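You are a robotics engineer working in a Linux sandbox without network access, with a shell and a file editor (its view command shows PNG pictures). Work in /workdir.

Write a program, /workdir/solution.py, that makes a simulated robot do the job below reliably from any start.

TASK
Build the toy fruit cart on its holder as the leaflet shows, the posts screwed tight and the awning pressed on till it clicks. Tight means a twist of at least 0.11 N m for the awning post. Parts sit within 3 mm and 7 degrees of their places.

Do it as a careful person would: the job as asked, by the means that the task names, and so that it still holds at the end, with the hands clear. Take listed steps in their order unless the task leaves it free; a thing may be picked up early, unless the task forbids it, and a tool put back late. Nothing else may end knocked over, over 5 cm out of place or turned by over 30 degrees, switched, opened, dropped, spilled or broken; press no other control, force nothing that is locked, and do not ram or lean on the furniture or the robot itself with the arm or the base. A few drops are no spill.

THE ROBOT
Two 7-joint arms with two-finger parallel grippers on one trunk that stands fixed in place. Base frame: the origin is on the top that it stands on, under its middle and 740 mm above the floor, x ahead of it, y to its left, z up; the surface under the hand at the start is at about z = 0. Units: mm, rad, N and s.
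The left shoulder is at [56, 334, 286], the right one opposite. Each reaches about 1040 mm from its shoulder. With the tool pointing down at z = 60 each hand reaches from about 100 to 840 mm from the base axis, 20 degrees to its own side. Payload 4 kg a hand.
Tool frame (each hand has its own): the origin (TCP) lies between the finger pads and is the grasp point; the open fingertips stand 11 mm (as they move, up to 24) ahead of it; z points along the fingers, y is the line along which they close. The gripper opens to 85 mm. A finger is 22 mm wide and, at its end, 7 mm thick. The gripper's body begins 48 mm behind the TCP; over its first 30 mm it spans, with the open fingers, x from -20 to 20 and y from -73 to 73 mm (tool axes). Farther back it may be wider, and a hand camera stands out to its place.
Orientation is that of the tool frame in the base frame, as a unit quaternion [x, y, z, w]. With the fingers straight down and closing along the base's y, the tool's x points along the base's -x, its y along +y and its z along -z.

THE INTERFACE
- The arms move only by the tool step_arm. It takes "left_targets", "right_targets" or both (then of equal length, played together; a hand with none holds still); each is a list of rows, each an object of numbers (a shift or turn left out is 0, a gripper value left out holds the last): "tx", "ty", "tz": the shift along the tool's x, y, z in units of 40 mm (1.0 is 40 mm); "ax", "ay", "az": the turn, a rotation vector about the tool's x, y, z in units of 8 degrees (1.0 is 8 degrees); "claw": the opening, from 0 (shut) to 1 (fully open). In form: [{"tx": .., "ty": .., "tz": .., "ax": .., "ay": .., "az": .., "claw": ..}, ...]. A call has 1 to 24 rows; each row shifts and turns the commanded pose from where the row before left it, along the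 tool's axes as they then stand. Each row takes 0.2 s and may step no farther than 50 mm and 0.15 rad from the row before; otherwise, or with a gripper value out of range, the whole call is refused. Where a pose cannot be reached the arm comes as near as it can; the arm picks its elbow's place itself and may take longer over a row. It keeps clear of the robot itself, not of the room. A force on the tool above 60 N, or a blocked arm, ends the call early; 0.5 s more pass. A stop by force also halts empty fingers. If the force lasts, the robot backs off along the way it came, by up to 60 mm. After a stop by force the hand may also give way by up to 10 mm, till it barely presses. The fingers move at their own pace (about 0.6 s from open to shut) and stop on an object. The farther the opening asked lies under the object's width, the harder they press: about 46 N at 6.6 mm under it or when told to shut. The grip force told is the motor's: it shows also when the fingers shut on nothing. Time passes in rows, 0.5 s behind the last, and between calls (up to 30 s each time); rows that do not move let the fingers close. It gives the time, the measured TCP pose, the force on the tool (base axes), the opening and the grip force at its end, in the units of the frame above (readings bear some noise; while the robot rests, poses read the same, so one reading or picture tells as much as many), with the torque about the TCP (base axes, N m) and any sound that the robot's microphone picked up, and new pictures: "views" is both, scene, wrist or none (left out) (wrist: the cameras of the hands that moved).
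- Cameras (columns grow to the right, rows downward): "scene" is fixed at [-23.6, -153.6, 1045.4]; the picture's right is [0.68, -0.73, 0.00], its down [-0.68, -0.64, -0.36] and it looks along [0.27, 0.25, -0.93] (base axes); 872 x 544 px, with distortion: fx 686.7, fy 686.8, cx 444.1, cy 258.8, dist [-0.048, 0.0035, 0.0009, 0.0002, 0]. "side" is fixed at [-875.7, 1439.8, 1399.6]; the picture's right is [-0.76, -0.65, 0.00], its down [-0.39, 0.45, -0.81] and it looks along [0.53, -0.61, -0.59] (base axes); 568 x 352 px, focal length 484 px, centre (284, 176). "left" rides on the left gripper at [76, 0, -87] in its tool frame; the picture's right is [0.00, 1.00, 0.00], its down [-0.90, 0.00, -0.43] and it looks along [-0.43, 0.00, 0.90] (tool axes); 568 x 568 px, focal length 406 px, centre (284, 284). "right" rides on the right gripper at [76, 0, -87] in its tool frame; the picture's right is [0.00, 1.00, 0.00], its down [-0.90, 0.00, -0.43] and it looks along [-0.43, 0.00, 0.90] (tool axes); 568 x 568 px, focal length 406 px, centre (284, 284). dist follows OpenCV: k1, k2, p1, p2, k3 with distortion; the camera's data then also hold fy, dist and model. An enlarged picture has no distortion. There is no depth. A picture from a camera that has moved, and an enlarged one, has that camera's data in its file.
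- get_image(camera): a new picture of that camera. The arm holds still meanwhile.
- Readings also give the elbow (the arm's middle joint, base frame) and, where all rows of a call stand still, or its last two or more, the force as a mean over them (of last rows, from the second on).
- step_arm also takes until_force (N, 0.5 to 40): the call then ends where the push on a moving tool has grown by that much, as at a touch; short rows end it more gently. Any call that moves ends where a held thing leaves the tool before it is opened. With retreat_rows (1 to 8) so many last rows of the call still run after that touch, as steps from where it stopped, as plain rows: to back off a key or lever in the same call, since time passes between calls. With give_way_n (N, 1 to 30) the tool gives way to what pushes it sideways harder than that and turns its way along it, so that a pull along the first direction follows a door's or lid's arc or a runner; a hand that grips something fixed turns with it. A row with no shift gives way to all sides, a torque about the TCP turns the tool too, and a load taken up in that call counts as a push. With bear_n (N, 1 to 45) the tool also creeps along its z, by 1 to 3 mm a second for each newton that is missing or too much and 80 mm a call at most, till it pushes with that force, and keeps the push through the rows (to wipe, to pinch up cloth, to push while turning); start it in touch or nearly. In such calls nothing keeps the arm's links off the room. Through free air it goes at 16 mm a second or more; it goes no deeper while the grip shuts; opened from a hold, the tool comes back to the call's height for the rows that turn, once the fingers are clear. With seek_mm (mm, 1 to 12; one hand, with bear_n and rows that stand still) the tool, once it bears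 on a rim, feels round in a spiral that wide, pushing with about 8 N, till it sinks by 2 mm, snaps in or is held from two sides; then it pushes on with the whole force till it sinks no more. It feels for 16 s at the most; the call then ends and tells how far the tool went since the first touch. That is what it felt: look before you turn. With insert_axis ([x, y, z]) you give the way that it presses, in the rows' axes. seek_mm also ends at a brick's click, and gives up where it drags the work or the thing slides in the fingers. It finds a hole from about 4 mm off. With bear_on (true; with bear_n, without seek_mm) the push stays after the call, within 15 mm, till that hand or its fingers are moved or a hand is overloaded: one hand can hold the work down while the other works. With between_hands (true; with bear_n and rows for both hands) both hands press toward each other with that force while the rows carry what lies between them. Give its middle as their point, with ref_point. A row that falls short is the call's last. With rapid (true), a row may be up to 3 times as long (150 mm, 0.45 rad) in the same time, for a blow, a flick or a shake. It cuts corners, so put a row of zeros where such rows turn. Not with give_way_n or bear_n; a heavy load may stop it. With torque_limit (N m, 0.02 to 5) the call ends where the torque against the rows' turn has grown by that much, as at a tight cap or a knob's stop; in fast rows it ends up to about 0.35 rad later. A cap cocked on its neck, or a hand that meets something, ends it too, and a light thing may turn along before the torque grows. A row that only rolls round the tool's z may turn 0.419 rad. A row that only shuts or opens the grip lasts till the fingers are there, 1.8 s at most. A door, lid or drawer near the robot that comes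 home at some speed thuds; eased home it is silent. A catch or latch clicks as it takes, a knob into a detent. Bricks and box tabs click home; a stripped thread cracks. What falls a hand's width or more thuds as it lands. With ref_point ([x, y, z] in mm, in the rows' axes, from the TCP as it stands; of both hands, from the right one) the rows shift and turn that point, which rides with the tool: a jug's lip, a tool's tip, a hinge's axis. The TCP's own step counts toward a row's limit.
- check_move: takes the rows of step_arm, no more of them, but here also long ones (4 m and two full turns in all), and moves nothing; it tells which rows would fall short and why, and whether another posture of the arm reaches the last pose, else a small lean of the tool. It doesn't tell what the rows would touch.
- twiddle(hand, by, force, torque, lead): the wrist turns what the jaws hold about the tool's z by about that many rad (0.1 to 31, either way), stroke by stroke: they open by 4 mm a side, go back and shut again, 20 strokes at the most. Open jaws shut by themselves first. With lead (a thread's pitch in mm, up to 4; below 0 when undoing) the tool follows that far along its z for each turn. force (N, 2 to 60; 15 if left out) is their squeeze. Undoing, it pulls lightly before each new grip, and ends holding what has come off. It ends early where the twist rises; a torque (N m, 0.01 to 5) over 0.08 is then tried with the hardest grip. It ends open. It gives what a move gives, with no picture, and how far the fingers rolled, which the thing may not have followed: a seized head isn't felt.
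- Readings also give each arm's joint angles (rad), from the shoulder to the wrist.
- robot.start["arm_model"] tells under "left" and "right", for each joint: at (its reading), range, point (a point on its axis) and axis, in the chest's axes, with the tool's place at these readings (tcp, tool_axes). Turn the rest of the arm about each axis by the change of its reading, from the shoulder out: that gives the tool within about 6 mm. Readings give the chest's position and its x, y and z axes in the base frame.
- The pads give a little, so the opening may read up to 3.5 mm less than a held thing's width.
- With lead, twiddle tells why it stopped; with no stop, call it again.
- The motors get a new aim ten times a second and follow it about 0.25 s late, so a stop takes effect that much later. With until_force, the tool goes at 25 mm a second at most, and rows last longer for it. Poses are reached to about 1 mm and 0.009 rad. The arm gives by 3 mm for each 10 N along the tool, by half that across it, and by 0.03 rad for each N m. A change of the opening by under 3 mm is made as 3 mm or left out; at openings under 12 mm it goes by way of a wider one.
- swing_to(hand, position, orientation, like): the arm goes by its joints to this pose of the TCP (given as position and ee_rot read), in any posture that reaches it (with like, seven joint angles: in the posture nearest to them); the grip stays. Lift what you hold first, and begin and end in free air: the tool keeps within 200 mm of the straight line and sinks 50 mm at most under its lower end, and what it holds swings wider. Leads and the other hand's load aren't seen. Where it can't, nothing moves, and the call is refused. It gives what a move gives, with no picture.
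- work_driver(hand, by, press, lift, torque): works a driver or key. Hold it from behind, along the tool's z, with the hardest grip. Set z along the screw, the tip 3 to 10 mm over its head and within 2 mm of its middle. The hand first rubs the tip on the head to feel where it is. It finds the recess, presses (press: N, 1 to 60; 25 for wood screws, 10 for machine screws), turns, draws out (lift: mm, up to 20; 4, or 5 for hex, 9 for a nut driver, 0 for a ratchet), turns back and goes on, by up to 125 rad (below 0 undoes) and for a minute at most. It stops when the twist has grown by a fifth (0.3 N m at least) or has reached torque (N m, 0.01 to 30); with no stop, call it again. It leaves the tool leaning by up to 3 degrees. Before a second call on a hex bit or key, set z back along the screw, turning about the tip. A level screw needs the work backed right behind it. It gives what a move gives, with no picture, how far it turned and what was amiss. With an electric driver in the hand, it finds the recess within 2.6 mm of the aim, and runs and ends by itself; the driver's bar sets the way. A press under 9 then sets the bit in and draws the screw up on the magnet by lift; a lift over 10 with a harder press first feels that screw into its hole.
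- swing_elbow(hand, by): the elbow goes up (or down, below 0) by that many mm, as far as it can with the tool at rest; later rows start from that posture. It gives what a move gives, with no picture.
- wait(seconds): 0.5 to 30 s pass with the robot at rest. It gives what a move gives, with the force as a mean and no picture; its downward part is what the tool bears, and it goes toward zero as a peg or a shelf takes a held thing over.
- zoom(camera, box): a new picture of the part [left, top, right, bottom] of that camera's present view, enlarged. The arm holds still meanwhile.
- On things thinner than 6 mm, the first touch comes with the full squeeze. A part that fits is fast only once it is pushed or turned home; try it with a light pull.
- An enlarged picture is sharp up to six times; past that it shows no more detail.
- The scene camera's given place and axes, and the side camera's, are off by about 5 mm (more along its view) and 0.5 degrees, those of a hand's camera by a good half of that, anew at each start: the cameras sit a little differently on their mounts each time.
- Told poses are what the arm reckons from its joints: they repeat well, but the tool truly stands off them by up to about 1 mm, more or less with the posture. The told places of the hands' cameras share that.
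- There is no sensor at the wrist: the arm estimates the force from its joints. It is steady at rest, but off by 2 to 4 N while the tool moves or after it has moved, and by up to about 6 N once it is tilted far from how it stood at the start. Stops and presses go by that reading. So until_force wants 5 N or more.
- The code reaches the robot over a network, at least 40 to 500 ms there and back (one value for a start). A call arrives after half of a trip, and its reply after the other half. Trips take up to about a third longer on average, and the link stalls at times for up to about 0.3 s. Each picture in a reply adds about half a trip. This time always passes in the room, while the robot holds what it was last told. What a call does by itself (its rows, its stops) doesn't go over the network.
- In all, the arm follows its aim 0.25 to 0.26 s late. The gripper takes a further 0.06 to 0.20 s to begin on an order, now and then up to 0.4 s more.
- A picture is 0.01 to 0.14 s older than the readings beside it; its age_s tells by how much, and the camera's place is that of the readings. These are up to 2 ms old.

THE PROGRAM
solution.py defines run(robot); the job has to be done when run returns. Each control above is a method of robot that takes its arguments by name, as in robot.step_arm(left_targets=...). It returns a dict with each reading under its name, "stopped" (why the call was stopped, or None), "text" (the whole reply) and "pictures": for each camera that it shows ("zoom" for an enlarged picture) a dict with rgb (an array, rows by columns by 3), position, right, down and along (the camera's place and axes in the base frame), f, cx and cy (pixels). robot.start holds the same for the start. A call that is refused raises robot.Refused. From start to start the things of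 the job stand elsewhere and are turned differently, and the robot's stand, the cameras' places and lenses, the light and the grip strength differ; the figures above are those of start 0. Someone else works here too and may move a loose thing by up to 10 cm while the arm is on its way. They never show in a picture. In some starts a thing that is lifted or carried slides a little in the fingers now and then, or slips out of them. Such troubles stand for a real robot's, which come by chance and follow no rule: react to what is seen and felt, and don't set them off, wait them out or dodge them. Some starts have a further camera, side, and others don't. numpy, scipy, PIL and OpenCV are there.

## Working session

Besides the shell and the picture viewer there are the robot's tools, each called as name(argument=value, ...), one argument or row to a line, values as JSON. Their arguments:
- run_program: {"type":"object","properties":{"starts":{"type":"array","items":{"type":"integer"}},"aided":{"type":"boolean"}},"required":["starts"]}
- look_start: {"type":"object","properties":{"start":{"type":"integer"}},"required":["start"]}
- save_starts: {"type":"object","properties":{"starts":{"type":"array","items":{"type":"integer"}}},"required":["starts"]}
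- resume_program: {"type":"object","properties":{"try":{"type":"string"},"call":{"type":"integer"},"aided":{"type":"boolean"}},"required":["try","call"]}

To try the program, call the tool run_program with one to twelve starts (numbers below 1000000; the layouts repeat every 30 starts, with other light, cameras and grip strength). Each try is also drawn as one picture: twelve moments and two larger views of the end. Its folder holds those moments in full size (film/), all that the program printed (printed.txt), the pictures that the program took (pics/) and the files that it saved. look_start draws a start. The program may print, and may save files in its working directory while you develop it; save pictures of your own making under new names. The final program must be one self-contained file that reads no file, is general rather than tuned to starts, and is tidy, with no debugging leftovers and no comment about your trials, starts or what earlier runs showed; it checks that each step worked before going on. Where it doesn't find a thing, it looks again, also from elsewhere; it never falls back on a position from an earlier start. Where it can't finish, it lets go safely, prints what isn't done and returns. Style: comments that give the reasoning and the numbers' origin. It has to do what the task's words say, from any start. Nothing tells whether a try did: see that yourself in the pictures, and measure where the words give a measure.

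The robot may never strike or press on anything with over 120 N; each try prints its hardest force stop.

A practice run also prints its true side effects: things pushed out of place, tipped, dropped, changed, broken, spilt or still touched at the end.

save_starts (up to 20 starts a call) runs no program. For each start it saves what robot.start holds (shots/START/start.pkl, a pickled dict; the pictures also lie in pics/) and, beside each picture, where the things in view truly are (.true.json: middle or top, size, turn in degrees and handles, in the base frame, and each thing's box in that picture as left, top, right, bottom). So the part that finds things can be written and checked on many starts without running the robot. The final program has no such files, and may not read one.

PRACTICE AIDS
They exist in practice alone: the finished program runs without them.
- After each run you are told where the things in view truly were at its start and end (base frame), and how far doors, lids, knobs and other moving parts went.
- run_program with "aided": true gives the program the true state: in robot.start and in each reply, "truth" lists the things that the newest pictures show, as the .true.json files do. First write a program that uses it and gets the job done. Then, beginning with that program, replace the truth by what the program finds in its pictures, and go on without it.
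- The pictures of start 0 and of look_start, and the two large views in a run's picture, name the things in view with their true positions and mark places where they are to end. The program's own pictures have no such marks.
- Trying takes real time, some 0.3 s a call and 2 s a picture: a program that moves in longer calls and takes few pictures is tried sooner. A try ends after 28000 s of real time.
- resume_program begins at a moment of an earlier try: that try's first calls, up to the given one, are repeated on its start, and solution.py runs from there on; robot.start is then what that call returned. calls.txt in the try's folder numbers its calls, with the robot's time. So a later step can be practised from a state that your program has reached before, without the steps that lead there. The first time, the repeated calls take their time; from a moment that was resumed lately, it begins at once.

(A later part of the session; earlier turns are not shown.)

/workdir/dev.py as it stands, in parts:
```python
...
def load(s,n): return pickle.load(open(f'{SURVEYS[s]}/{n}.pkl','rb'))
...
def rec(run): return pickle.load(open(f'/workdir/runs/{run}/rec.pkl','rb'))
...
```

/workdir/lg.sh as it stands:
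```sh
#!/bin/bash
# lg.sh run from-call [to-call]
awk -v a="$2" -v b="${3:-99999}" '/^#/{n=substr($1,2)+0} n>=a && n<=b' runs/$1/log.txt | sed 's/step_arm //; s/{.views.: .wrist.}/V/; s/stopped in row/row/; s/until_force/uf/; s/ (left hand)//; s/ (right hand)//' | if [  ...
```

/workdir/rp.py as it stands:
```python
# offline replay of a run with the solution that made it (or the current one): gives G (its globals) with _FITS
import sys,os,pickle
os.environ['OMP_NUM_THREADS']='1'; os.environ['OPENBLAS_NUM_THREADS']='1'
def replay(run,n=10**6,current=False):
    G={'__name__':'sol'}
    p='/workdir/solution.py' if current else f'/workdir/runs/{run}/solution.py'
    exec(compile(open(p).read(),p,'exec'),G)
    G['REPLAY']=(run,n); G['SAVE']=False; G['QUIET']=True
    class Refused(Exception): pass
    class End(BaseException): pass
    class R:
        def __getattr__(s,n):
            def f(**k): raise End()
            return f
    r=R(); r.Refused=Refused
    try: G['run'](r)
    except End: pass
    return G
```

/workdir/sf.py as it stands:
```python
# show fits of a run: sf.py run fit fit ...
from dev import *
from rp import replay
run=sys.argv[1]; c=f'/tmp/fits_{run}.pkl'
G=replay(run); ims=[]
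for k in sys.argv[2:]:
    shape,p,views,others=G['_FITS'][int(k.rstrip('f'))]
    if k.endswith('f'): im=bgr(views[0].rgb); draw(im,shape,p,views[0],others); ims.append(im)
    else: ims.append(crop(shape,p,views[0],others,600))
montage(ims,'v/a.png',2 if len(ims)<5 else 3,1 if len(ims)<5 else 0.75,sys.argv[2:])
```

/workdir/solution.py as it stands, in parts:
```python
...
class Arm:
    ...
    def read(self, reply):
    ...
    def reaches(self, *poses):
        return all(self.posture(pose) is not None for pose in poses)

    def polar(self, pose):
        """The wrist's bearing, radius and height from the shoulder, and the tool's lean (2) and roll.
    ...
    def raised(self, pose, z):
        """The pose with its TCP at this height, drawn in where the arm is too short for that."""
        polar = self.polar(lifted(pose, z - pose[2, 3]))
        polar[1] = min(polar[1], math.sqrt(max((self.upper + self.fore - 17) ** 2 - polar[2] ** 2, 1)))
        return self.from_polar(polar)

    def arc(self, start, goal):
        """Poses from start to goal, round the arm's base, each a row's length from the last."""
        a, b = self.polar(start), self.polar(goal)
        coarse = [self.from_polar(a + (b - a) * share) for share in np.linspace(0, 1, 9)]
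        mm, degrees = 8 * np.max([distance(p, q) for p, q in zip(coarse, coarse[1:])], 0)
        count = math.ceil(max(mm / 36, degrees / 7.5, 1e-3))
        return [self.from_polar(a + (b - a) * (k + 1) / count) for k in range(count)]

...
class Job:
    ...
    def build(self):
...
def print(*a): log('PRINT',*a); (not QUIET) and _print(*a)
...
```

```bash
cd /workdir && ./lg.sh 018_start9 36; echo; ./lg.sh 018_start6 79; echo; ./lg.sh 018_start7 99; echo;  ./lg.sh 018_start2 168; grep -e PRINT -e twiddle -e TOUCH runs/018_start2/log.txt | sed 's/ M\[[^]]*\]//; s/{.by.*}//' | cut -c1-190
```

```text
#36 left n10 {'uf': 10} t=139 [328.0 301.3 28.2 y98.0 t7.9] w72.3 F[-0.4  1.5  1.1]  
#37 left n1  t=141 [327.9 301.4 28.2 y98.0 t7.9] w58.0 F[0.2 1.4 2.4]  
#38 left n5  t=142 [328.2 301.0 58.4 y97.9 t8.3] w58.0 F[-0.7  2.6  0.3]  
== aim chassis left lean-8 w58 o72
#39 left n24  t=148 [298.2 64.2 125.8 y-111.3 t5.8] w58.0 F[-0.5  0.2  0.5]  
#40 left n8 V t=150 [279.9 32.1 76.8 y-89.7 t7.7] w58.0 F[-0.6  0.8 -0.9]  
   see_load chassis [280.0 29.9 50.7 y-89.8 t0.4] d[ 0.17  0.11 -0.86  0.04  0.17 -0.09] share 0.90 score 0.36 fit16
   see_cart guide [346.2 30.3 15.8 y-89.9 t0.7] d[ 0.49 -0.09 -0.18 -0.24 -0.84 -0.21] share 0.86 score 0.29 fit17
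#41 left n6  t=152 [344.3 33.0 76.5 y-89.9 t8.3] w20.0 F[-0.7  0.3  2.4] row 6: the held thing left the tool 
!! TROUBLE the chassis slipped out of the fingers
Trouble('the chassis slipped out of the fingers')

#79 left n1  t=250 [345.6 -120.4 53.1 y-180.0 t0.6] w15.5 F[ 1.1  0.  -1.5]  
#80 left n2  t=251 [344.6 -120.0 56.4 y-180.0 t0.7] w15.5 F[ 2.6 -0.9 -1. ]  
#81 left n5 V t=253 [345.1 -120.6 109.2 y-180.0 t0.6] w15.5 F[ 0.2 -0.1 -1.9]  
   fit wheels [345.5 -120.1 35.0 y89.5 t0.6] d[ 0.75 -0.64  2.88 -0.02 -0.38  0.01] share 0.69 score 0.35 fit31
PRINT wheels [-0.6 -0.8  2.9 -0.4  0.   0. ] 0.69
== fit handle
== take handle[85.5 32.8 -0.0 y104.0 t0.0] left lean-24 w43 o57
!! TROUBLE no clear way for the hand
Trouble('no clear way for the hand')

#99 swing_to right n0  t=291 [319.8 -190.1 379.8 y-90.0 t0.3] w62.2 F[0.1 0.8 0.7]  
!! TROUBLE no clear way for the hand
Trouble('no clear way for the hand')

#168 twiddle right n0 {'by': 9, 'force': 15, 'lead': 1.25, 'torque': 0.2} t=731 [343.2 -49.5 141.6 y135.0 t0.3] w24.5 F[ 2.1  0.3 -1.1] the twist at the wrist rose to the
#169 right n1  t=732 [345.1 -50.6 143.2 y135.0 t0.3] w24.5 F[ 0.8  1.  -2. ]  
#170 twiddle right n0 {'by': 9, 'force': 15, 'lead': 1.25, 'torque': 0.2} t=744 [344.2 -50.9 143.3 y129.7 t0.3] w24.5 F[ 0.4 -0.5  0. ] the twist at the wrist rose to the
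#171 right n1  t=745 [345.5 -50.2 143.4 y129.7 t0.3] w24.5 F[ 0.1 -0.1  0.6]  
#172 right n1  t=746 [345.5 -50.3 143.3 y129.7 t0.2] w19.1 F[ 0.9 -0.1  0.4]  
#173 right n2  t=747 [345.8 -50.5 151.2 y129.7 t0.1] w19.1 F[ 2.3  0.5 -0.8]  
#174 right n5 V t=749 [346.0 -50.9 210.8 y129.7 t0.1] w19.1 F[ 0.5 -0.1  0.5]  
   fit post [345.5 -50.3 42.7 y-89.9 t0.3] d[-0.75 -0.73 -0.37  0.01  0.07 -0.19] share 0.62 score 0.29 fit55
PRINT post [ 0.7 -0.8 -0.4 -0.1  0.  -0.2] 0.62
== fit purple
== take purple[539.5 -300.5 0.0 y12.8 t0.0] right lean-8 w44 o58
#175 right n17 V t=754 [541.9 -299.5 76.7 y-167.3 t7.8] w58.3 F[-0.7  1.8 -1.8]  
   fit_twins purple [542.7 -305.7 -0.2 y12.4 t0.3] d[ 3.06 -5.25 -0.16  0.04 -0.27 -0.42] share 0.34 score 0.17 fit56
   fit_twins purple [541.1 -304.4 0.8 y101.9 t0.2] d[-1.53  1.3   0.91  0.02  0.11 -0.5 ] share 0.56 score 0.22 fit57
== take purple[541.1 -304.4 0.8 y101.9 t0.2] right lean-8 w44 o58
#176 right n17 V t=759 [541.7 -307.6 77.9 y101.8 t8.1] w58.3 F[-1.5 -0.8 -0.2]  
   fit_twins purple [540.4 -306.0 1.8 y102.5 t0.2] d[-0.75 -1.6   1.01  0.01  0.02  0.61] share 0.43 score 0.20 fit58
   fit_twins purple [541.0 -306.8 2.5 y-166.3 t0.2] d[ 0.61 -0.8   0.69 -0.03 -0.    1.19] share 0.14 score 0.08 fit59
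== find_again purple[541.1 -304.4 0.8 y101.9 t0.2] 
== take purple[541.8 -303.5 0.0 y13.3 t0.0] right lean-8 w44 o58
#177 right n16 V t=764 [538.7 -304.6 76.6 y13.2 t7.9] w58.3 F[-0.8 -0.3 -0.3]  
   fit_twins purple [539.1 -305.1 -0.3 y12.8 t0.1] d[-2.65 -1.61 -0.35 -0.05  0.06 -0.47] share 0.31 score 0.14 fit60
   fit_twins purple [539.3 -304.2 0.6 y102.3 t0.2] d[ 0.1   0.9   0.96 -0.02 -0.25 -0.57] share 0.61 score 0.26 fit61
== take purple[539.3 -304.2 0.6 y102.3 t0.2] right lean-8 w44 o58
#178 right n16 V t=768 [539.7 -307.7 77.9 y102.1 t7.7] w58.3 F[-0.1  1.9 -0.2]  
   fit_twins purple [540.3 -305.9 1.7 y102.4 t0.2] d[ 1.   -1.74  1.01 -0.09  0.02  0.16] share 0.47 score 0.23 fit62
   fit_twins purple [540.7 -306.3 2.0 y-164.6 t0.3] d[ 0.44 -0.38  0.39 -0.07 -0.01  3.04] share 0.14 score 0.08 fit63
== find_again purple[539.3 -304.2 0.6 y102.3 t0.2] 
== take purple[541.7 -303.5 0.0 y13.1 t0.0] right lean-8 w44 o58
#179 right n16 V t=773 [538.5 -304.1 76.5 y13.1 t8.3] w58.3 F[ 0.7 -0.8 -0.8]  
   fit_twins purple [539.4 -304.9 -0.2 y14.0 t0.1] d[-2.39 -1.43 -0.28  0.03 -0.13  0.93] share 0.31 score 0.12 fit64
   fit_twins purple [539.2 -304.5 0.8 y102.3 t0.3] d[-0.22  0.48  1.07 -0.02 -0.2  -1.72] share 0.65 score 0.27 fit65
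== take purple[539.2 -304.5 0.8 y102.3 t0.3] right lean-8 w44 o58
#180 right n16 V t=778 [540.1 -307.2 77.1 y102.4 t8.2] w58.3 F[-0.3  0.  -2.5]  
   fit_twins purple [540.3 -306.0 2.0 y102.5 t0.3] d[ 1.09 -1.5   1.14 -0.14  0.01  0.2 ] share 0.45 score 0.20 fit66
   fit_twins purple [540.7 -306.2 2.3 y-164.3 t0.4] d[ 0.45 -0.2   0.31 -0.11  0.01  3.16] share 0.18 score 0.07 fit67
== find_again purple[539.2 -304.5 0.8 y102.3 t0.3] 
!! TROUBLE the purple could not be taken
Trouble('the purple could not be taken')
#40 step_arm left n6 {'until_force': 6} t=157 [209.3 90.1 46.4 y175.8 t0.3] w11.9 F[-2.2  1.   0.2] stopped in row 4 (left hand): TOUCH 
#58 step_arm right n8 {'until_force': 6} t=210 [344.9 29.3 44.0 y89.8 t0.6] w58.0 F[-1.   0.1 -1.5] stopped in row 8 (right hand): TOUCH 
PRINT chassis [ 0.2  0.7  2.2  0.9 -0.2 -0.1] 0.82
PRINT wheels [ 0.3  0.2  3.4 -0.5  0.1  0. ] 0.74
#88 step_arm left n8 {'until_force': 6} t=288 [345.2 -20.6 51.9 y179.7 t0.1] w11.9 F[-0.9  0.7  1. ] stopped in row 8 (left hand): TOUCH 
PRINT wheels [ 0.2 -0.7  3.3 -0.8  0.1 -0. ] 0.66
PRINT handle [ 0.1  0.3  1.7  0.5 -4.3 -0.9] 0.73
#113 step_arm left n7 {'until_force': 6} t=354 [305.8 -184.3 22.0 y-171.7 t0.2] w57.6 F[-1.1  1.   1.9] stopped in row 7 (left hand): TOUCH 
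#126 step_arm left n13 {'until_force': 6} t=384 [346.2 28.9 59.4 y89.0 t1.0] w57.6 F[-0.9  2.8  2.5] stopped in row 13 (left hand): TOUCH 
PRINT deck [ 0.3 -1.  -0.1 -0.8  0.2 -0.2] 0.74
#142 step_arm right n11 {'until_force': 6} t=428 [346.9 108.9 144.0 y-90.4 t0.4] w15.5 F[0.8 0.4 1.6] stopped in row 11 (right hand): TOUCH 
#143 twiddle right n0  t=463 [346.1 109.2 144.9 y113.8 t0.4] w24.5 F[ 1.6 -0.3  0.3]  fingers rolled: 9.006 | strokes: 4
#145 twiddle right n0  t=508 [346.4 109.7 143.0 y137.7 t0.6] w24.5 F[1.2 1.3 1.1]  fingers rolled: 9.006 | strokes: 4
#147 twiddle right n0  t=550 [347.6 109.8 143.1 y138.1 t0.9] w24.5 F[ 1.   1.6 -1.7] the twist at the wrist rose to the torque asked for fingers rolled: 6.929 | strokes: 5
#149 twiddle right n0  t=563 [347.5 108.9 143.8 y131.6 t0.2] w24.5 F[-0.1  1.6  0.6] the twist at the wrist rose to the torque asked for fingers rolled: 0.035 | strokes: 2
PRINT post [ 0.  -1.6 -0.5  0.1  0.1 -0.8] 0.66
#163 step_arm right n11 {'until_force': 6} t=596 [345.5 -50.3 143.4 y90.2 t1.7] w15.8 F[-0.4  0.   1.9] stopped in row 11 (right hand): TOUCH 
#164 twiddle right n0  t=642 [344.7 -47.1 148.0 y114.8 t2.5] w24.5 F[ 1.4  1.2 -0.8]  fingers rolled: 9.006 | strokes: 5
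#166 twiddle right n0  t=688 [343.9 -49.2 143.0 y138.7 t0.6] w24.5 F[ 1.  -0.5  0.1]  fingers rolled: 9.006 | strokes: 5
#168 twiddle right n0  t=731 [343.2 -49.5 141.6 y135.0 t0.3] w24.5 F[ 2.1  0.3 -1.1] the twist at the wrist rose to the torque asked for fingers rolled: 6.999 | strokes: 5
#170 twiddle right n0  t=744 [344.2 -50.9 143.3 y129.7 t0.3] w24.5 F[ 0.4 -0.5  0. ] the twist at the wrist rose to the torque asked for fingers rolled: 0.035 | strokes: 2
PRINT post [ 0.7 -0.8 -0.4 -0.1  0.  -0.2] 0.62
```

```bash
cd /workdir && cat > d1.py <<'EOF'
from rp import replay
import sys,numpy as np
def job_at(run,n=10**6,current=False):
    """replays; returns globals and the frames of the exception"""
    import traceback
    G={'__name__':'sol'}
    p='/workdir/solution.py' if current else f'/workdir/runs/{run}/solution.py'
    exec(compile(open(p).read(),p,'exec'),G)
    import pickle
    class End(BaseException): pass
    class R:
        class Refused(Exception): pass
        def __getattr__(s,n):
            def f(**k): raise End()
            return f
    G['QUIET']=True
    rb=G['_Robot'](R(),pickle.load(open(f'/workdir/runs/{run}/rec.pkl','rb'))[:n+1]); job=G['Job'](rb); fr={}
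    try: job.build()
    except BaseException as e:
        fr={f.f_code.co_name:f.f_locals for f,_ in traceback.walk_tb(e.__traceback__)}
    return G,job,fr
if __name__=='__main__':
  for run in sys.argv[1:]:
    G,job,fr=job_at(run); L=fr['route']; arm=L['arm']; globals().update({k:v for k,v in G.items() if not k.startswith('__')})
    print(run,arm.polar(L['start']),arm.polar(L['goal']),L['ends'],L['least'])
    for z in sorted(L['levels'])[::3]:
        c=[L['start'],arm.raised(L['start'],z),arm.raised(L['goal'],z),L['goal']]; legs=[arm.arc(a,b) for a,b in zip(c,c[1:])]
        print(round(z),[(round(min(L['room'](p) for p in leg)),sum(not arm.reaches(p) for p in leg)) for leg in legs])
EOF
python3 d1.py 018_start6 & python3 d1.py 018_start7; wait; python3 sf.py 018_start2 57 58 61 62
```

```text
EXC Trouble('the purple could not be taken')
```

View /workdir/v/a.png

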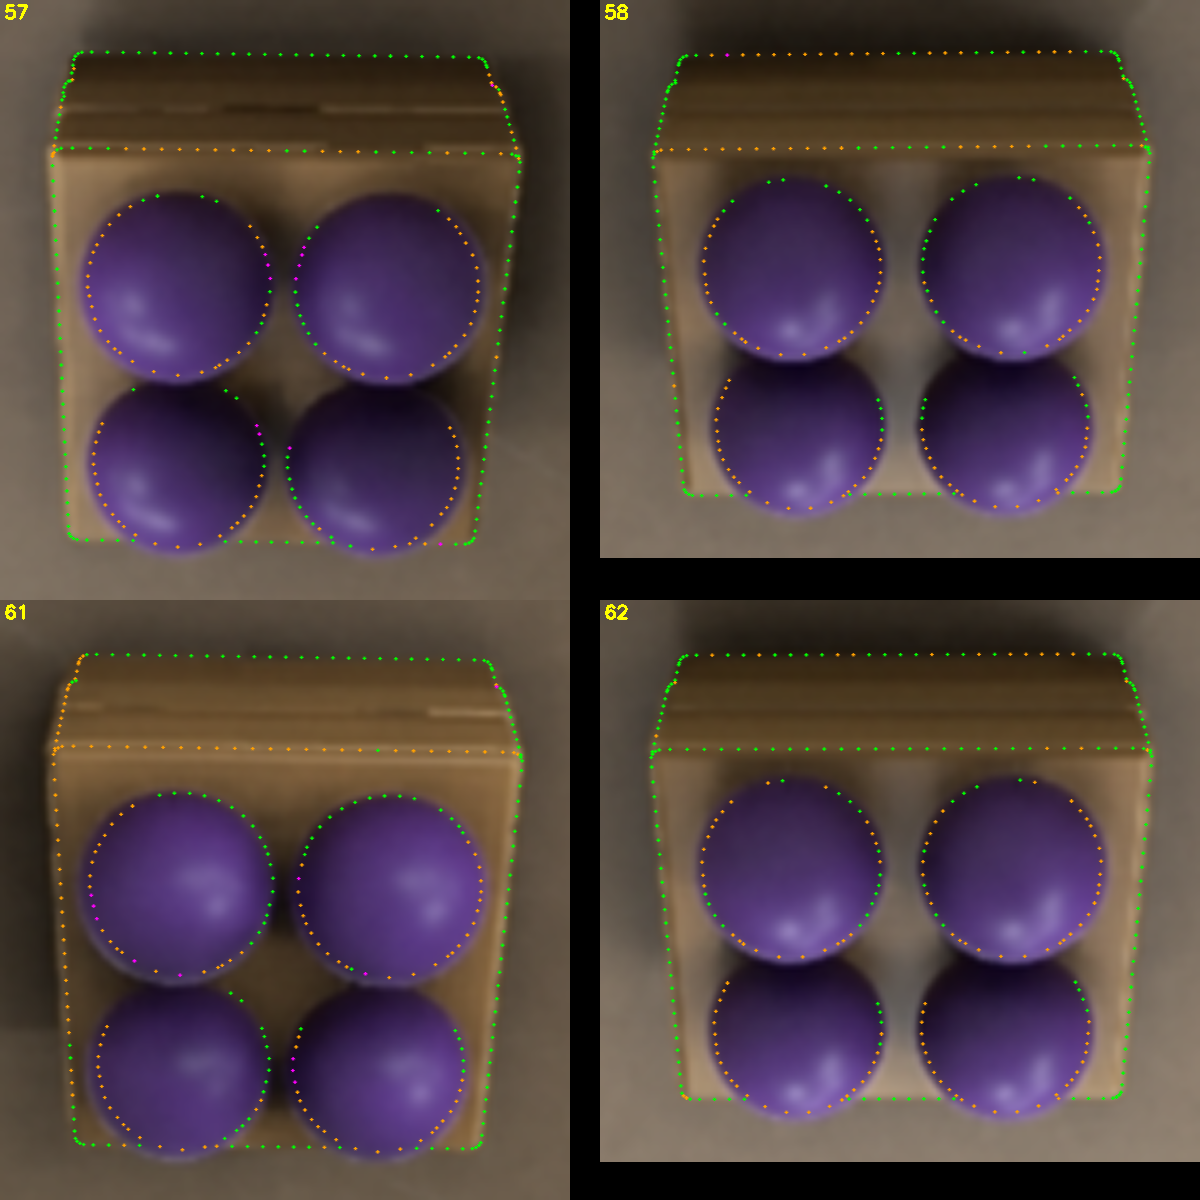

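```bash
cd /workdir && ls && wc -l src/*.py zdev.py && cat src/a_base.py src/b_models.py
```

```text
a1.py
build.py
c1.py
d1.py
dev.py
e1.py
e2.py
e3.py
e4.py
e5.py
e6.py
e7.py
explib.py
fitgeo.py
geo.py
grid.py
lg.sh
m1.py
montage.py
pics
rect.py
rp.py
runs
s1.py
s2.py
sf.py
shots
solution.py
src
start0
t1.py
t10.py
t2.py
t3.py
t4.py
t5.py
t6.py
t7.py
t8.py
t9.py
truth.py
v
x1.py
x_survey.py
zdev.py
  199 src/a_base.py
  135 src/b_models.py
  372 src/c_vision.py
  150 src/d_arm.py
  103 src/e_world.py
  175 src/f_plan.py
  329 src/g_job.py
   69 zdev.py
 1532 total
import math
from functools import cached_property, lru_cache
from itertools import product
from typing import NamedTuple

import cv2
import numpy as np
from numpy.linalg import inv, norm
from scipy.spatial import ConvexHull, cKDTree
from scipy.spatial.transform import Rotation


# ---------------------------------------------------------------- poses
# A pose is a 4 x 4 matrix. Lengths are in mm, angles in degrees unless a name says otherwise.

def shift(x=0.0, y=0.0, z=0.0):
    pose = np.eye(4)
    pose[:3, 3] = x, y, z
    return pose


def turn(x=0.0, y=0.0, z=0.0):
    """The rotation with this rotation vector."""
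    pose = np.eye(4)
    pose[:3, :3] = cv2.Rodrigues(np.radians([x, y, z]))[0]
    return pose


def twist(six):
    return shift(*six[:3]) @ turn(*six[3:])


def untwist(pose):
    return np.r_[pose[:3, 3], Rotation.from_matrix(pose[:3, :3]).as_rotvec(degrees=True)]


def lifted(pose, by):
    return shift(z=by) @ pose


def distance(a, b):
    """How far apart two poses are, in mm and in degrees."""
    return norm(a[:3, 3] - b[:3, 3]), norm(untwist(inv(a) @ b)[3:])


def carry(pose, points):
    return np.asarray(points, float) @ pose[:3, :3].T + pose[:3, 3]


def unit(vectors):
    return vectors / np.maximum(norm(vectors, axis=-1, keepdims=True), 1e-9)


def heading(pose):
    return math.degrees(math.atan2(pose[1, 0], pose[0, 0]))


def angle_between(a, b):
    return math.degrees(math.acos(np.clip(np.dot(unit(np.asarray(a)), unit(np.asarray(b))), -1, 1)))


DOWN = turn(y=180)      # the tool's fingers straight down, closing along the base's y


# ---------------------------------------------------------------- solids

class Solid:
    """A convex solid of one paint, less some convex holes."""

    def __init__(self, points, paint=None, holes=()):
        self.hull = ConvexHull(points)
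        self.corners = self.hull.points[self.hull.vertices]
        self.planes = np.unique(self.hull.equations.round(5), axis=0)
        self.middle = (self.corners.min(0) + self.corners.max(0)) / 2
        self.radius = norm(self.corners - self.middle, axis=1).max()
        self.paint = paint
        self.holes = [Solid(hole) for hole in holes]

    def edges(self, spacing):
        """Points along the edges, each as a row: place, direction, and the normals of its two faces."""
        hull, rows = self.hull, []
        normals = hull.equations[:, :3]
        for face, (corners, neighbours) in enumerate(zip(hull.simplices, hull.neighbors)):
            for k, other in enumerate(neighbours):
                if other > face and normals[face] @ normals[other] < 0.9999:
                    a, b = hull.points[np.delete(corners, k)]
                    count = max(1, round(norm(b - a) / spacing))
                    rest = np.r_[unit(b - a), normals[face], normals[other]]
                    rows += [np.r_[a + (b - a) * (i + 0.5) / count, rest] for i in range(count)]
        return rows + [row for hole in self.holes for row in hole.edges(spacing)]

    def span(self, eye, rays, swell=0.0):
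        """How far along each ray it enters and leaves the solid, and the faces there."""
        normals = self.planes[:, :3]
        slope = rays @ normals.T
        slope[np.abs(slope) < 1e-9] = 1e-9
        far = (swell - normals @ eye - self.planes[:, 3]) / slope
        entering, leaving = np.where(slope < 0, far, -np.inf), np.where(slope > 0, far, np.inf)
        return entering.max(1), leaving.min(1), normals[entering.argmax(1)], normals[leaving.argmin(1)]

    def gap(self, points):
        """A lower bound of each point's distance from the solid; below 0 inside."""
        return (points @ self.planes[:, :3].T + self.planes[:, 3]).max(1)


class Shape:
    """A rigid thing made of solids."""

    def __init__(self, *solids, spacing=6):
        self.solids, self.spacing = solids, spacing
        self.corners = np.vstack([solid.corners for solid in solids])
        self.middle = (self.corners.min(0) + self.corners.max(0)) / 2
        self.radius = norm(self.corners - self.middle, axis=1).max()

    @cached_property
    def edges(self):
        return np.array([row for solid in self.solids for row in solid.edges(self.spacing)])

    @cached_property
    def skin(self):
        """Corners and edge points, thinned out, for telling distances."""
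        points = np.vstack([self.corners, self.edges[:, :3]])
        return points[np.unique((points / max(3, self.spacing)).round(), axis=0, return_index=True)[1]]

    def cast(self, eye, rays, swell=0.0):
        """What unit rays from the eye meet first: distance (inf for nothing), normal and paint."""
        far = np.full(len(rays), np.inf)
        normal, paint = np.zeros((len(rays), 3)), np.full(len(rays), "", "U8")
        for solid in self.solids:
            to = solid.middle - eye
            near = np.flatnonzero(to @ to - (rays @ to) ** 2 < (solid.radius + 2 * swell + 0.1) ** 2)
            if not len(near):
                continue
            enter, leave, face, _ = solid.span(eye, rays[near], swell)
            for hole in solid.holes:
                start, end, _, wall = hole.span(eye, rays[near], 0.02 + swell)
                inside = (start <= enter) & (enter < end)
                enter, face = np.where(inside, end, enter), np.where(inside[:, None], -wall, face)
            first = (enter < leave) & (enter > 0) & (enter < far[near])
            hit = near[first]
            far[hit], normal[hit], paint[hit] = enter[first], face[first], solid.paint or ""
        return far, normal, paint

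    def gap(self, points, within=40.0):
        """The least distance of any of the points from the shape, up to `within`."""
        least = within
        points = points[norm(points - self.middle, axis=1) < self.radius + within]
        for solid in self.solids:
            near = points[norm(points - solid.middle, axis=1) < solid.radius + least]
            if len(near):
                least = min(least, solid.gap(near).min())
        return least


def joined(members):
    """One shape made of some (shape, pose)."""
    return Shape(*[Solid(carry(pose, solid.corners), solid.paint, [carry(pose, hole.corners) for hole in solid.holes])
                   for shape, pose in members for solid in shape.solids], spacing=members[0][0].spacing)


def clearance(these, those, within=30.0):
    """The least distance between two lists of (shape, pose), up to `within`; below 0 where they overlap."""
    for a, pose_a in these:
        for b, pose_b in those:
            if norm(carry(pose_a, a.middle) - carry(pose_b, b.middle)) < a.radius + b.radius + within:
                within = a.gap(carry(inv(pose_a) @ pose_b, b.skin), within)
                within = b.gap(carry(inv(pose_b) @ pose_a, a.skin), within)
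                if within < -5:
                    return within
    return within


def block(x, y, z, corner=0.0):
    """Corner points of a box with rounded upright edges. A single number stands for -it to +it."""
    (x0, x1), (y0, y1), z = [sorted(v) if np.ndim(v) else (-v, v) for v in (x, y, z)]
    arc = np.radians(np.linspace(0, 90, 5 if corner else 1))
    return np.array([(cx - sx * corner * (1 - math.cos(a)), cy - sy * corner * (1 - math.sin(a)), h)
                     for cx, sx in ((x0, -1), (x1, 1)) for cy, sy in ((y0, -1), (y1, 1))
                     for a in arc for h in z])


def turned(profile, at=(0, 0, 0), sides=24):
    """Corner points of an upright body of revolution with this profile of (radius, height)."""
    around = np.linspace(0, 2 * np.pi, sides, endpoint=False)
    return np.array([(r * math.cos(a), r * math.sin(a), h) for r, h in profile for a in around]) + at


def rod(radius, z0, z1, x=0.0, chamfer=0.0):
    profile = [(radius, z0), (radius, z1 - chamfer), (radius - chamfer, z1)]
    return turned(profile, (x, 0, 0))


def ball(radius, at):
    return turned([(radius * math.cos(a), radius * math.sin(a)) for a in np.radians(np.arange(-80, 81, 20))], at, 18)


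def extruded(outline, axis, ends):
    """Corner points of a prism along this axis (0 or 1) with an outline of (other axis, height)."""
    return np.array([(end, a, h) if axis == 0 else (a, end, h) for a, h in outline for end in ends], float)
# ---------------------------------------------------------------- the kit
# Sizes were measured on close-up pictures of the parts. Each part's frame has x along the cart
# (the handle end is at -x) and z up from its underside; a wheel set's is in the middle of its axle.

BOTH = (-1, 1)


def holder_shape():
    return Shape(Solid(block(100.3, 22, (0, 3)), "grey"), Solid(block(120.4, 11, (0, 3)), "grey"),
                 *[Solid(block((s * 11.2, s * 37.1), 20, (3, 16)), "grey") for s in BOTH],
                 Solid(rod(3.9, 16, 25.5, -24, 0.8), "steel"), Solid(rod(2.9, 16, 25.5, 24, 0.8), "steel"),
                 *[Solid(rod(4.3, 3, 5.7, s * 111.7, 1), "steel") for s in BOTH], spacing=2.5)


def chassis_shape():
    def wall(ends):
        notches = [extruded([(x - wide, 20), (x + wide, 20), (x + 3.8, low), (x - 3.8, low)], 1, ends)
                   for x in (-50, 50) for wide, low in ((6, 18), (3.8, 10.3))]
        return Solid(block(85, ends, (4, 20)), "blue", notches)

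    return Shape(Solid(block(93, 29, (0, 4), 3.5), "blue", [rod(4.55, 0, 4, -24), rod(3.55, 0, 4, 24)]),
                 wall((25.1, 28.8)), wall((-25.1, -28.8)),
                 Solid(rod(8, 4, 20, 80), "blue"), Solid(block((-84.4, -75.6), 4.4, (4, 20)), "blue"),
                 *[Solid(rod(4, 20, 40.3, s * 80, 0.9), "steel") for s in BOTH], spacing=2.5)


def wheel_shape():
    def across(profile, paint, sides=24):
        return Solid(carry(turn(x=90), turned(profile, sides=sides)), paint)

    tyre = [(22.5, 30.4), (24.5, 32.4), (24.5, 38.3), (22.5, 40.3)]
    return Shape(across([(6, -19), (6, 19)], "red"), across([(3.5, -30.4), (3.5, 30.4)], "steel"),
                 *[across([(r, s * h) for r, h in tyre], "red", 36) for s in BOTH],
                 *[across([(19.6, s * 40.3), (19.6, s * 41)], "spokes", 36) for s in BOTH], spacing=2)


def handle_shape():
    return Shape(Solid(block(11, 11, (0, 16), 4), "yellow", [block(5, 5, (0, 16))]),
                 Solid(block((-51, -11), 5.5, (0.3, 12.7)), "yellow"),
                 Solid(block((-77, -51), 21.5, (0, 13), 7.5), "yellow", [block((-70, -58), 15.2, (0, 13))]),
                 spacing=1.5)


def deck_shape():
    pockets = [block((x - 20.8, x + 20.8), 22.9, (4.5, 9.9)) for x in (-44, 0, 44)]
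    return Shape(Solid(block(93, 29, (0, 4.5), 3.5), "white", [rod(4.5, 0, 4.5, s * 80) for s in BOTH]),
                 Solid(block(67.9, 26, (4.5, 9.9)), "white", pockets), spacing=2.5)


def post_shape():
    return Shape(Solid(rod(10.7, 0, 18), "yellow"), Solid(rod(8, 18, 100), "yellow"),
                 Solid(rod(4, 100, 110, 0, 1), "yellow"), spacing=2)


def punnet_shape(fruit):
    return Shape(Solid(block(19.6, 21.6, (0, 6.6), 1), "crate"), Solid(block(20, 22, (6.6, 19.6), 1), "crate"),
                 *[Solid(ball(8.1, (a * 9.1, b * 9.9, 22)), fruit) for a in BOTH for b in BOTH], spacing=1.5)


def awning_shape():
    solids = [Solid(block(93, 11.8, (15, 22)), "red", [rod(4.3, 15, 22, s * 80) for s in BOTH]),
              Solid(block(35, 9.9, (22, 35), 2.3), "red", [block(15.5, 2.8, (22, 35))])]
    cuts = np.linspace(-93, 93, 10)
    for s in BOTH:
        slope = [(s * 11.8, 22), (s * 45, 7.3), (s * 45, 4.3), (s * 11.8, 19)]
        for k in range(9):
            paint = "white" if k % 2 else "red"
            solids += [Solid(extruded(slope, 0, cuts[k:k + 2]), paint),
                       Solid(block(cuts[k:k + 2], (s * 42.5, s * 45), (0, 6.3)), paint)]
    return Shape(*solids, spacing=2.5)


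def sign_shape():
    return Shape(Solid(carry(turn(x=90), block(29, (14, 42), 2.5, 6)), "cream"),
                 Solid(block(15, 2.5, (0, 14)), "cream"), spacing=1.5)


def wheel_rest_shape():
    cheeks = [Solid(block((x - 5.3, x + 5.3), 11, (4, 30)), "tan") for x in (-48, -22.5, 22.5, 48)]
    beds = [Solid(block((x - 7.5, x + 7.5), 11, (4, 19.5)), "tan") for x in (-35.2, 35.2)]
    return Shape(Solid(block(65, 27, (0, 4), 3), "tan"), *cheeks, *beds, spacing=3)


def sign_rest_shape():
    return Shape(Solid(block(30, 22, (0, 14), 3), "tan", [block(16, 3.2, (4, 14))]), spacing=2)


def leaflet_shape():
    """The printed board, and behind it the room that its prop takes up."""
    return Shape(Solid(extruded([(-96, 0), (-94, 0), (38, 264), (36, 265)], 0, (-210, 210)), "white"),
                 Solid(extruded([(-92, 0), (97, 0), (38, 260)], 0, (-209, 209))), spacing=8)


def carton_shape():
    return Shape(Solid(block(120, 65, (0, 110)), "card"), spacing=8)


SHAPES = {"holder": holder_shape(), "chassis": chassis_shape(), "wheels": wheel_shape(), "handle": handle_shape(),
          "deck": deck_shape(), "post": post_shape(), "awning": awning_shape(), "sign": sign_shape(),
          "purple": punnet_shape("purple"), "orange": punnet_shape("orange"), "green": punnet_shape("green"),
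          "wheel rest": wheel_rest_shape(), "sign rest": sign_rest_shape(),
          "leaflet": leaflet_shape(), "carton": carton_shape()}


# ---------------------------------------------------------------- the gripper

def tip_reach(opening):
    """How far the fingertips stand ahead of the TCP: they swing on links 57 mm long."""
    return math.sqrt(57 ** 2 - (opening / 2 - 6.5) ** 2) - 33


@lru_cache(maxsize=None)
def finger_shape(opening):
    """Both fingers in the tool frame: pad, the bone behind it, and the linkage."""
    tip, half, solids = tip_reach(opening), opening / 2, []
    for s in BOTH:
        linkage = np.r_[block(16, (s * (half + 1), s * (half + 33)), (tip - 48, tip - 37)),
                        block(20, (s * 6, s * 72), (-88, -62))]
        solids += [Solid(block(11, (s * half, s * (half + 7)), (tip - 38, tip))),
                   Solid(block(8, (s * (half + 7), s * (half + 14)), (tip - 40, tip - 6))), Solid(linkage)]
    return Shape(*solids, spacing=3)


# Palm, wrist, the box on its back, the camera with its bracket, and the wrist's own camera housing.
HAND_BODY = Shape(Solid(np.r_[block(20, 24, (-48, -50)), block(20, 42, (-75, -98))]), Solid(rod(39, -330, -98)),
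                  Solid(block((-57, -30), 17, (-122, -83))), Solid(block((63, 101), 15, (-118, -83))),
                  Solid(block((35, 70), 8, (-126, -103))), Solid(block((30, 83), 46, (-175, -133))), spacing=10)

# The robot's mast: its foot, the bracket on it, and the pole that leans back.
MAST = Shape(Solid(rod(50, 0, 75)), Solid(block((-115, 62), 28, (75, 112))),
             Solid(np.r_[turned([(22, 110)], (-3, 0, 0)), turned([(22, 760)], (-155, 0, 0))]), spacing=10)

# An arm's base with its shoulder; and the upper arm, which stands upright while that arm is parked.
COLUMN = Shape(Solid(rod(48, 0, 190)), Solid(turned([(48, 190), (72, 240), (72, 335), (58, 400)])), spacing=10)
PARKED_ARM = Shape(Solid(rod(70, 380, 760)), spacing=15)
```

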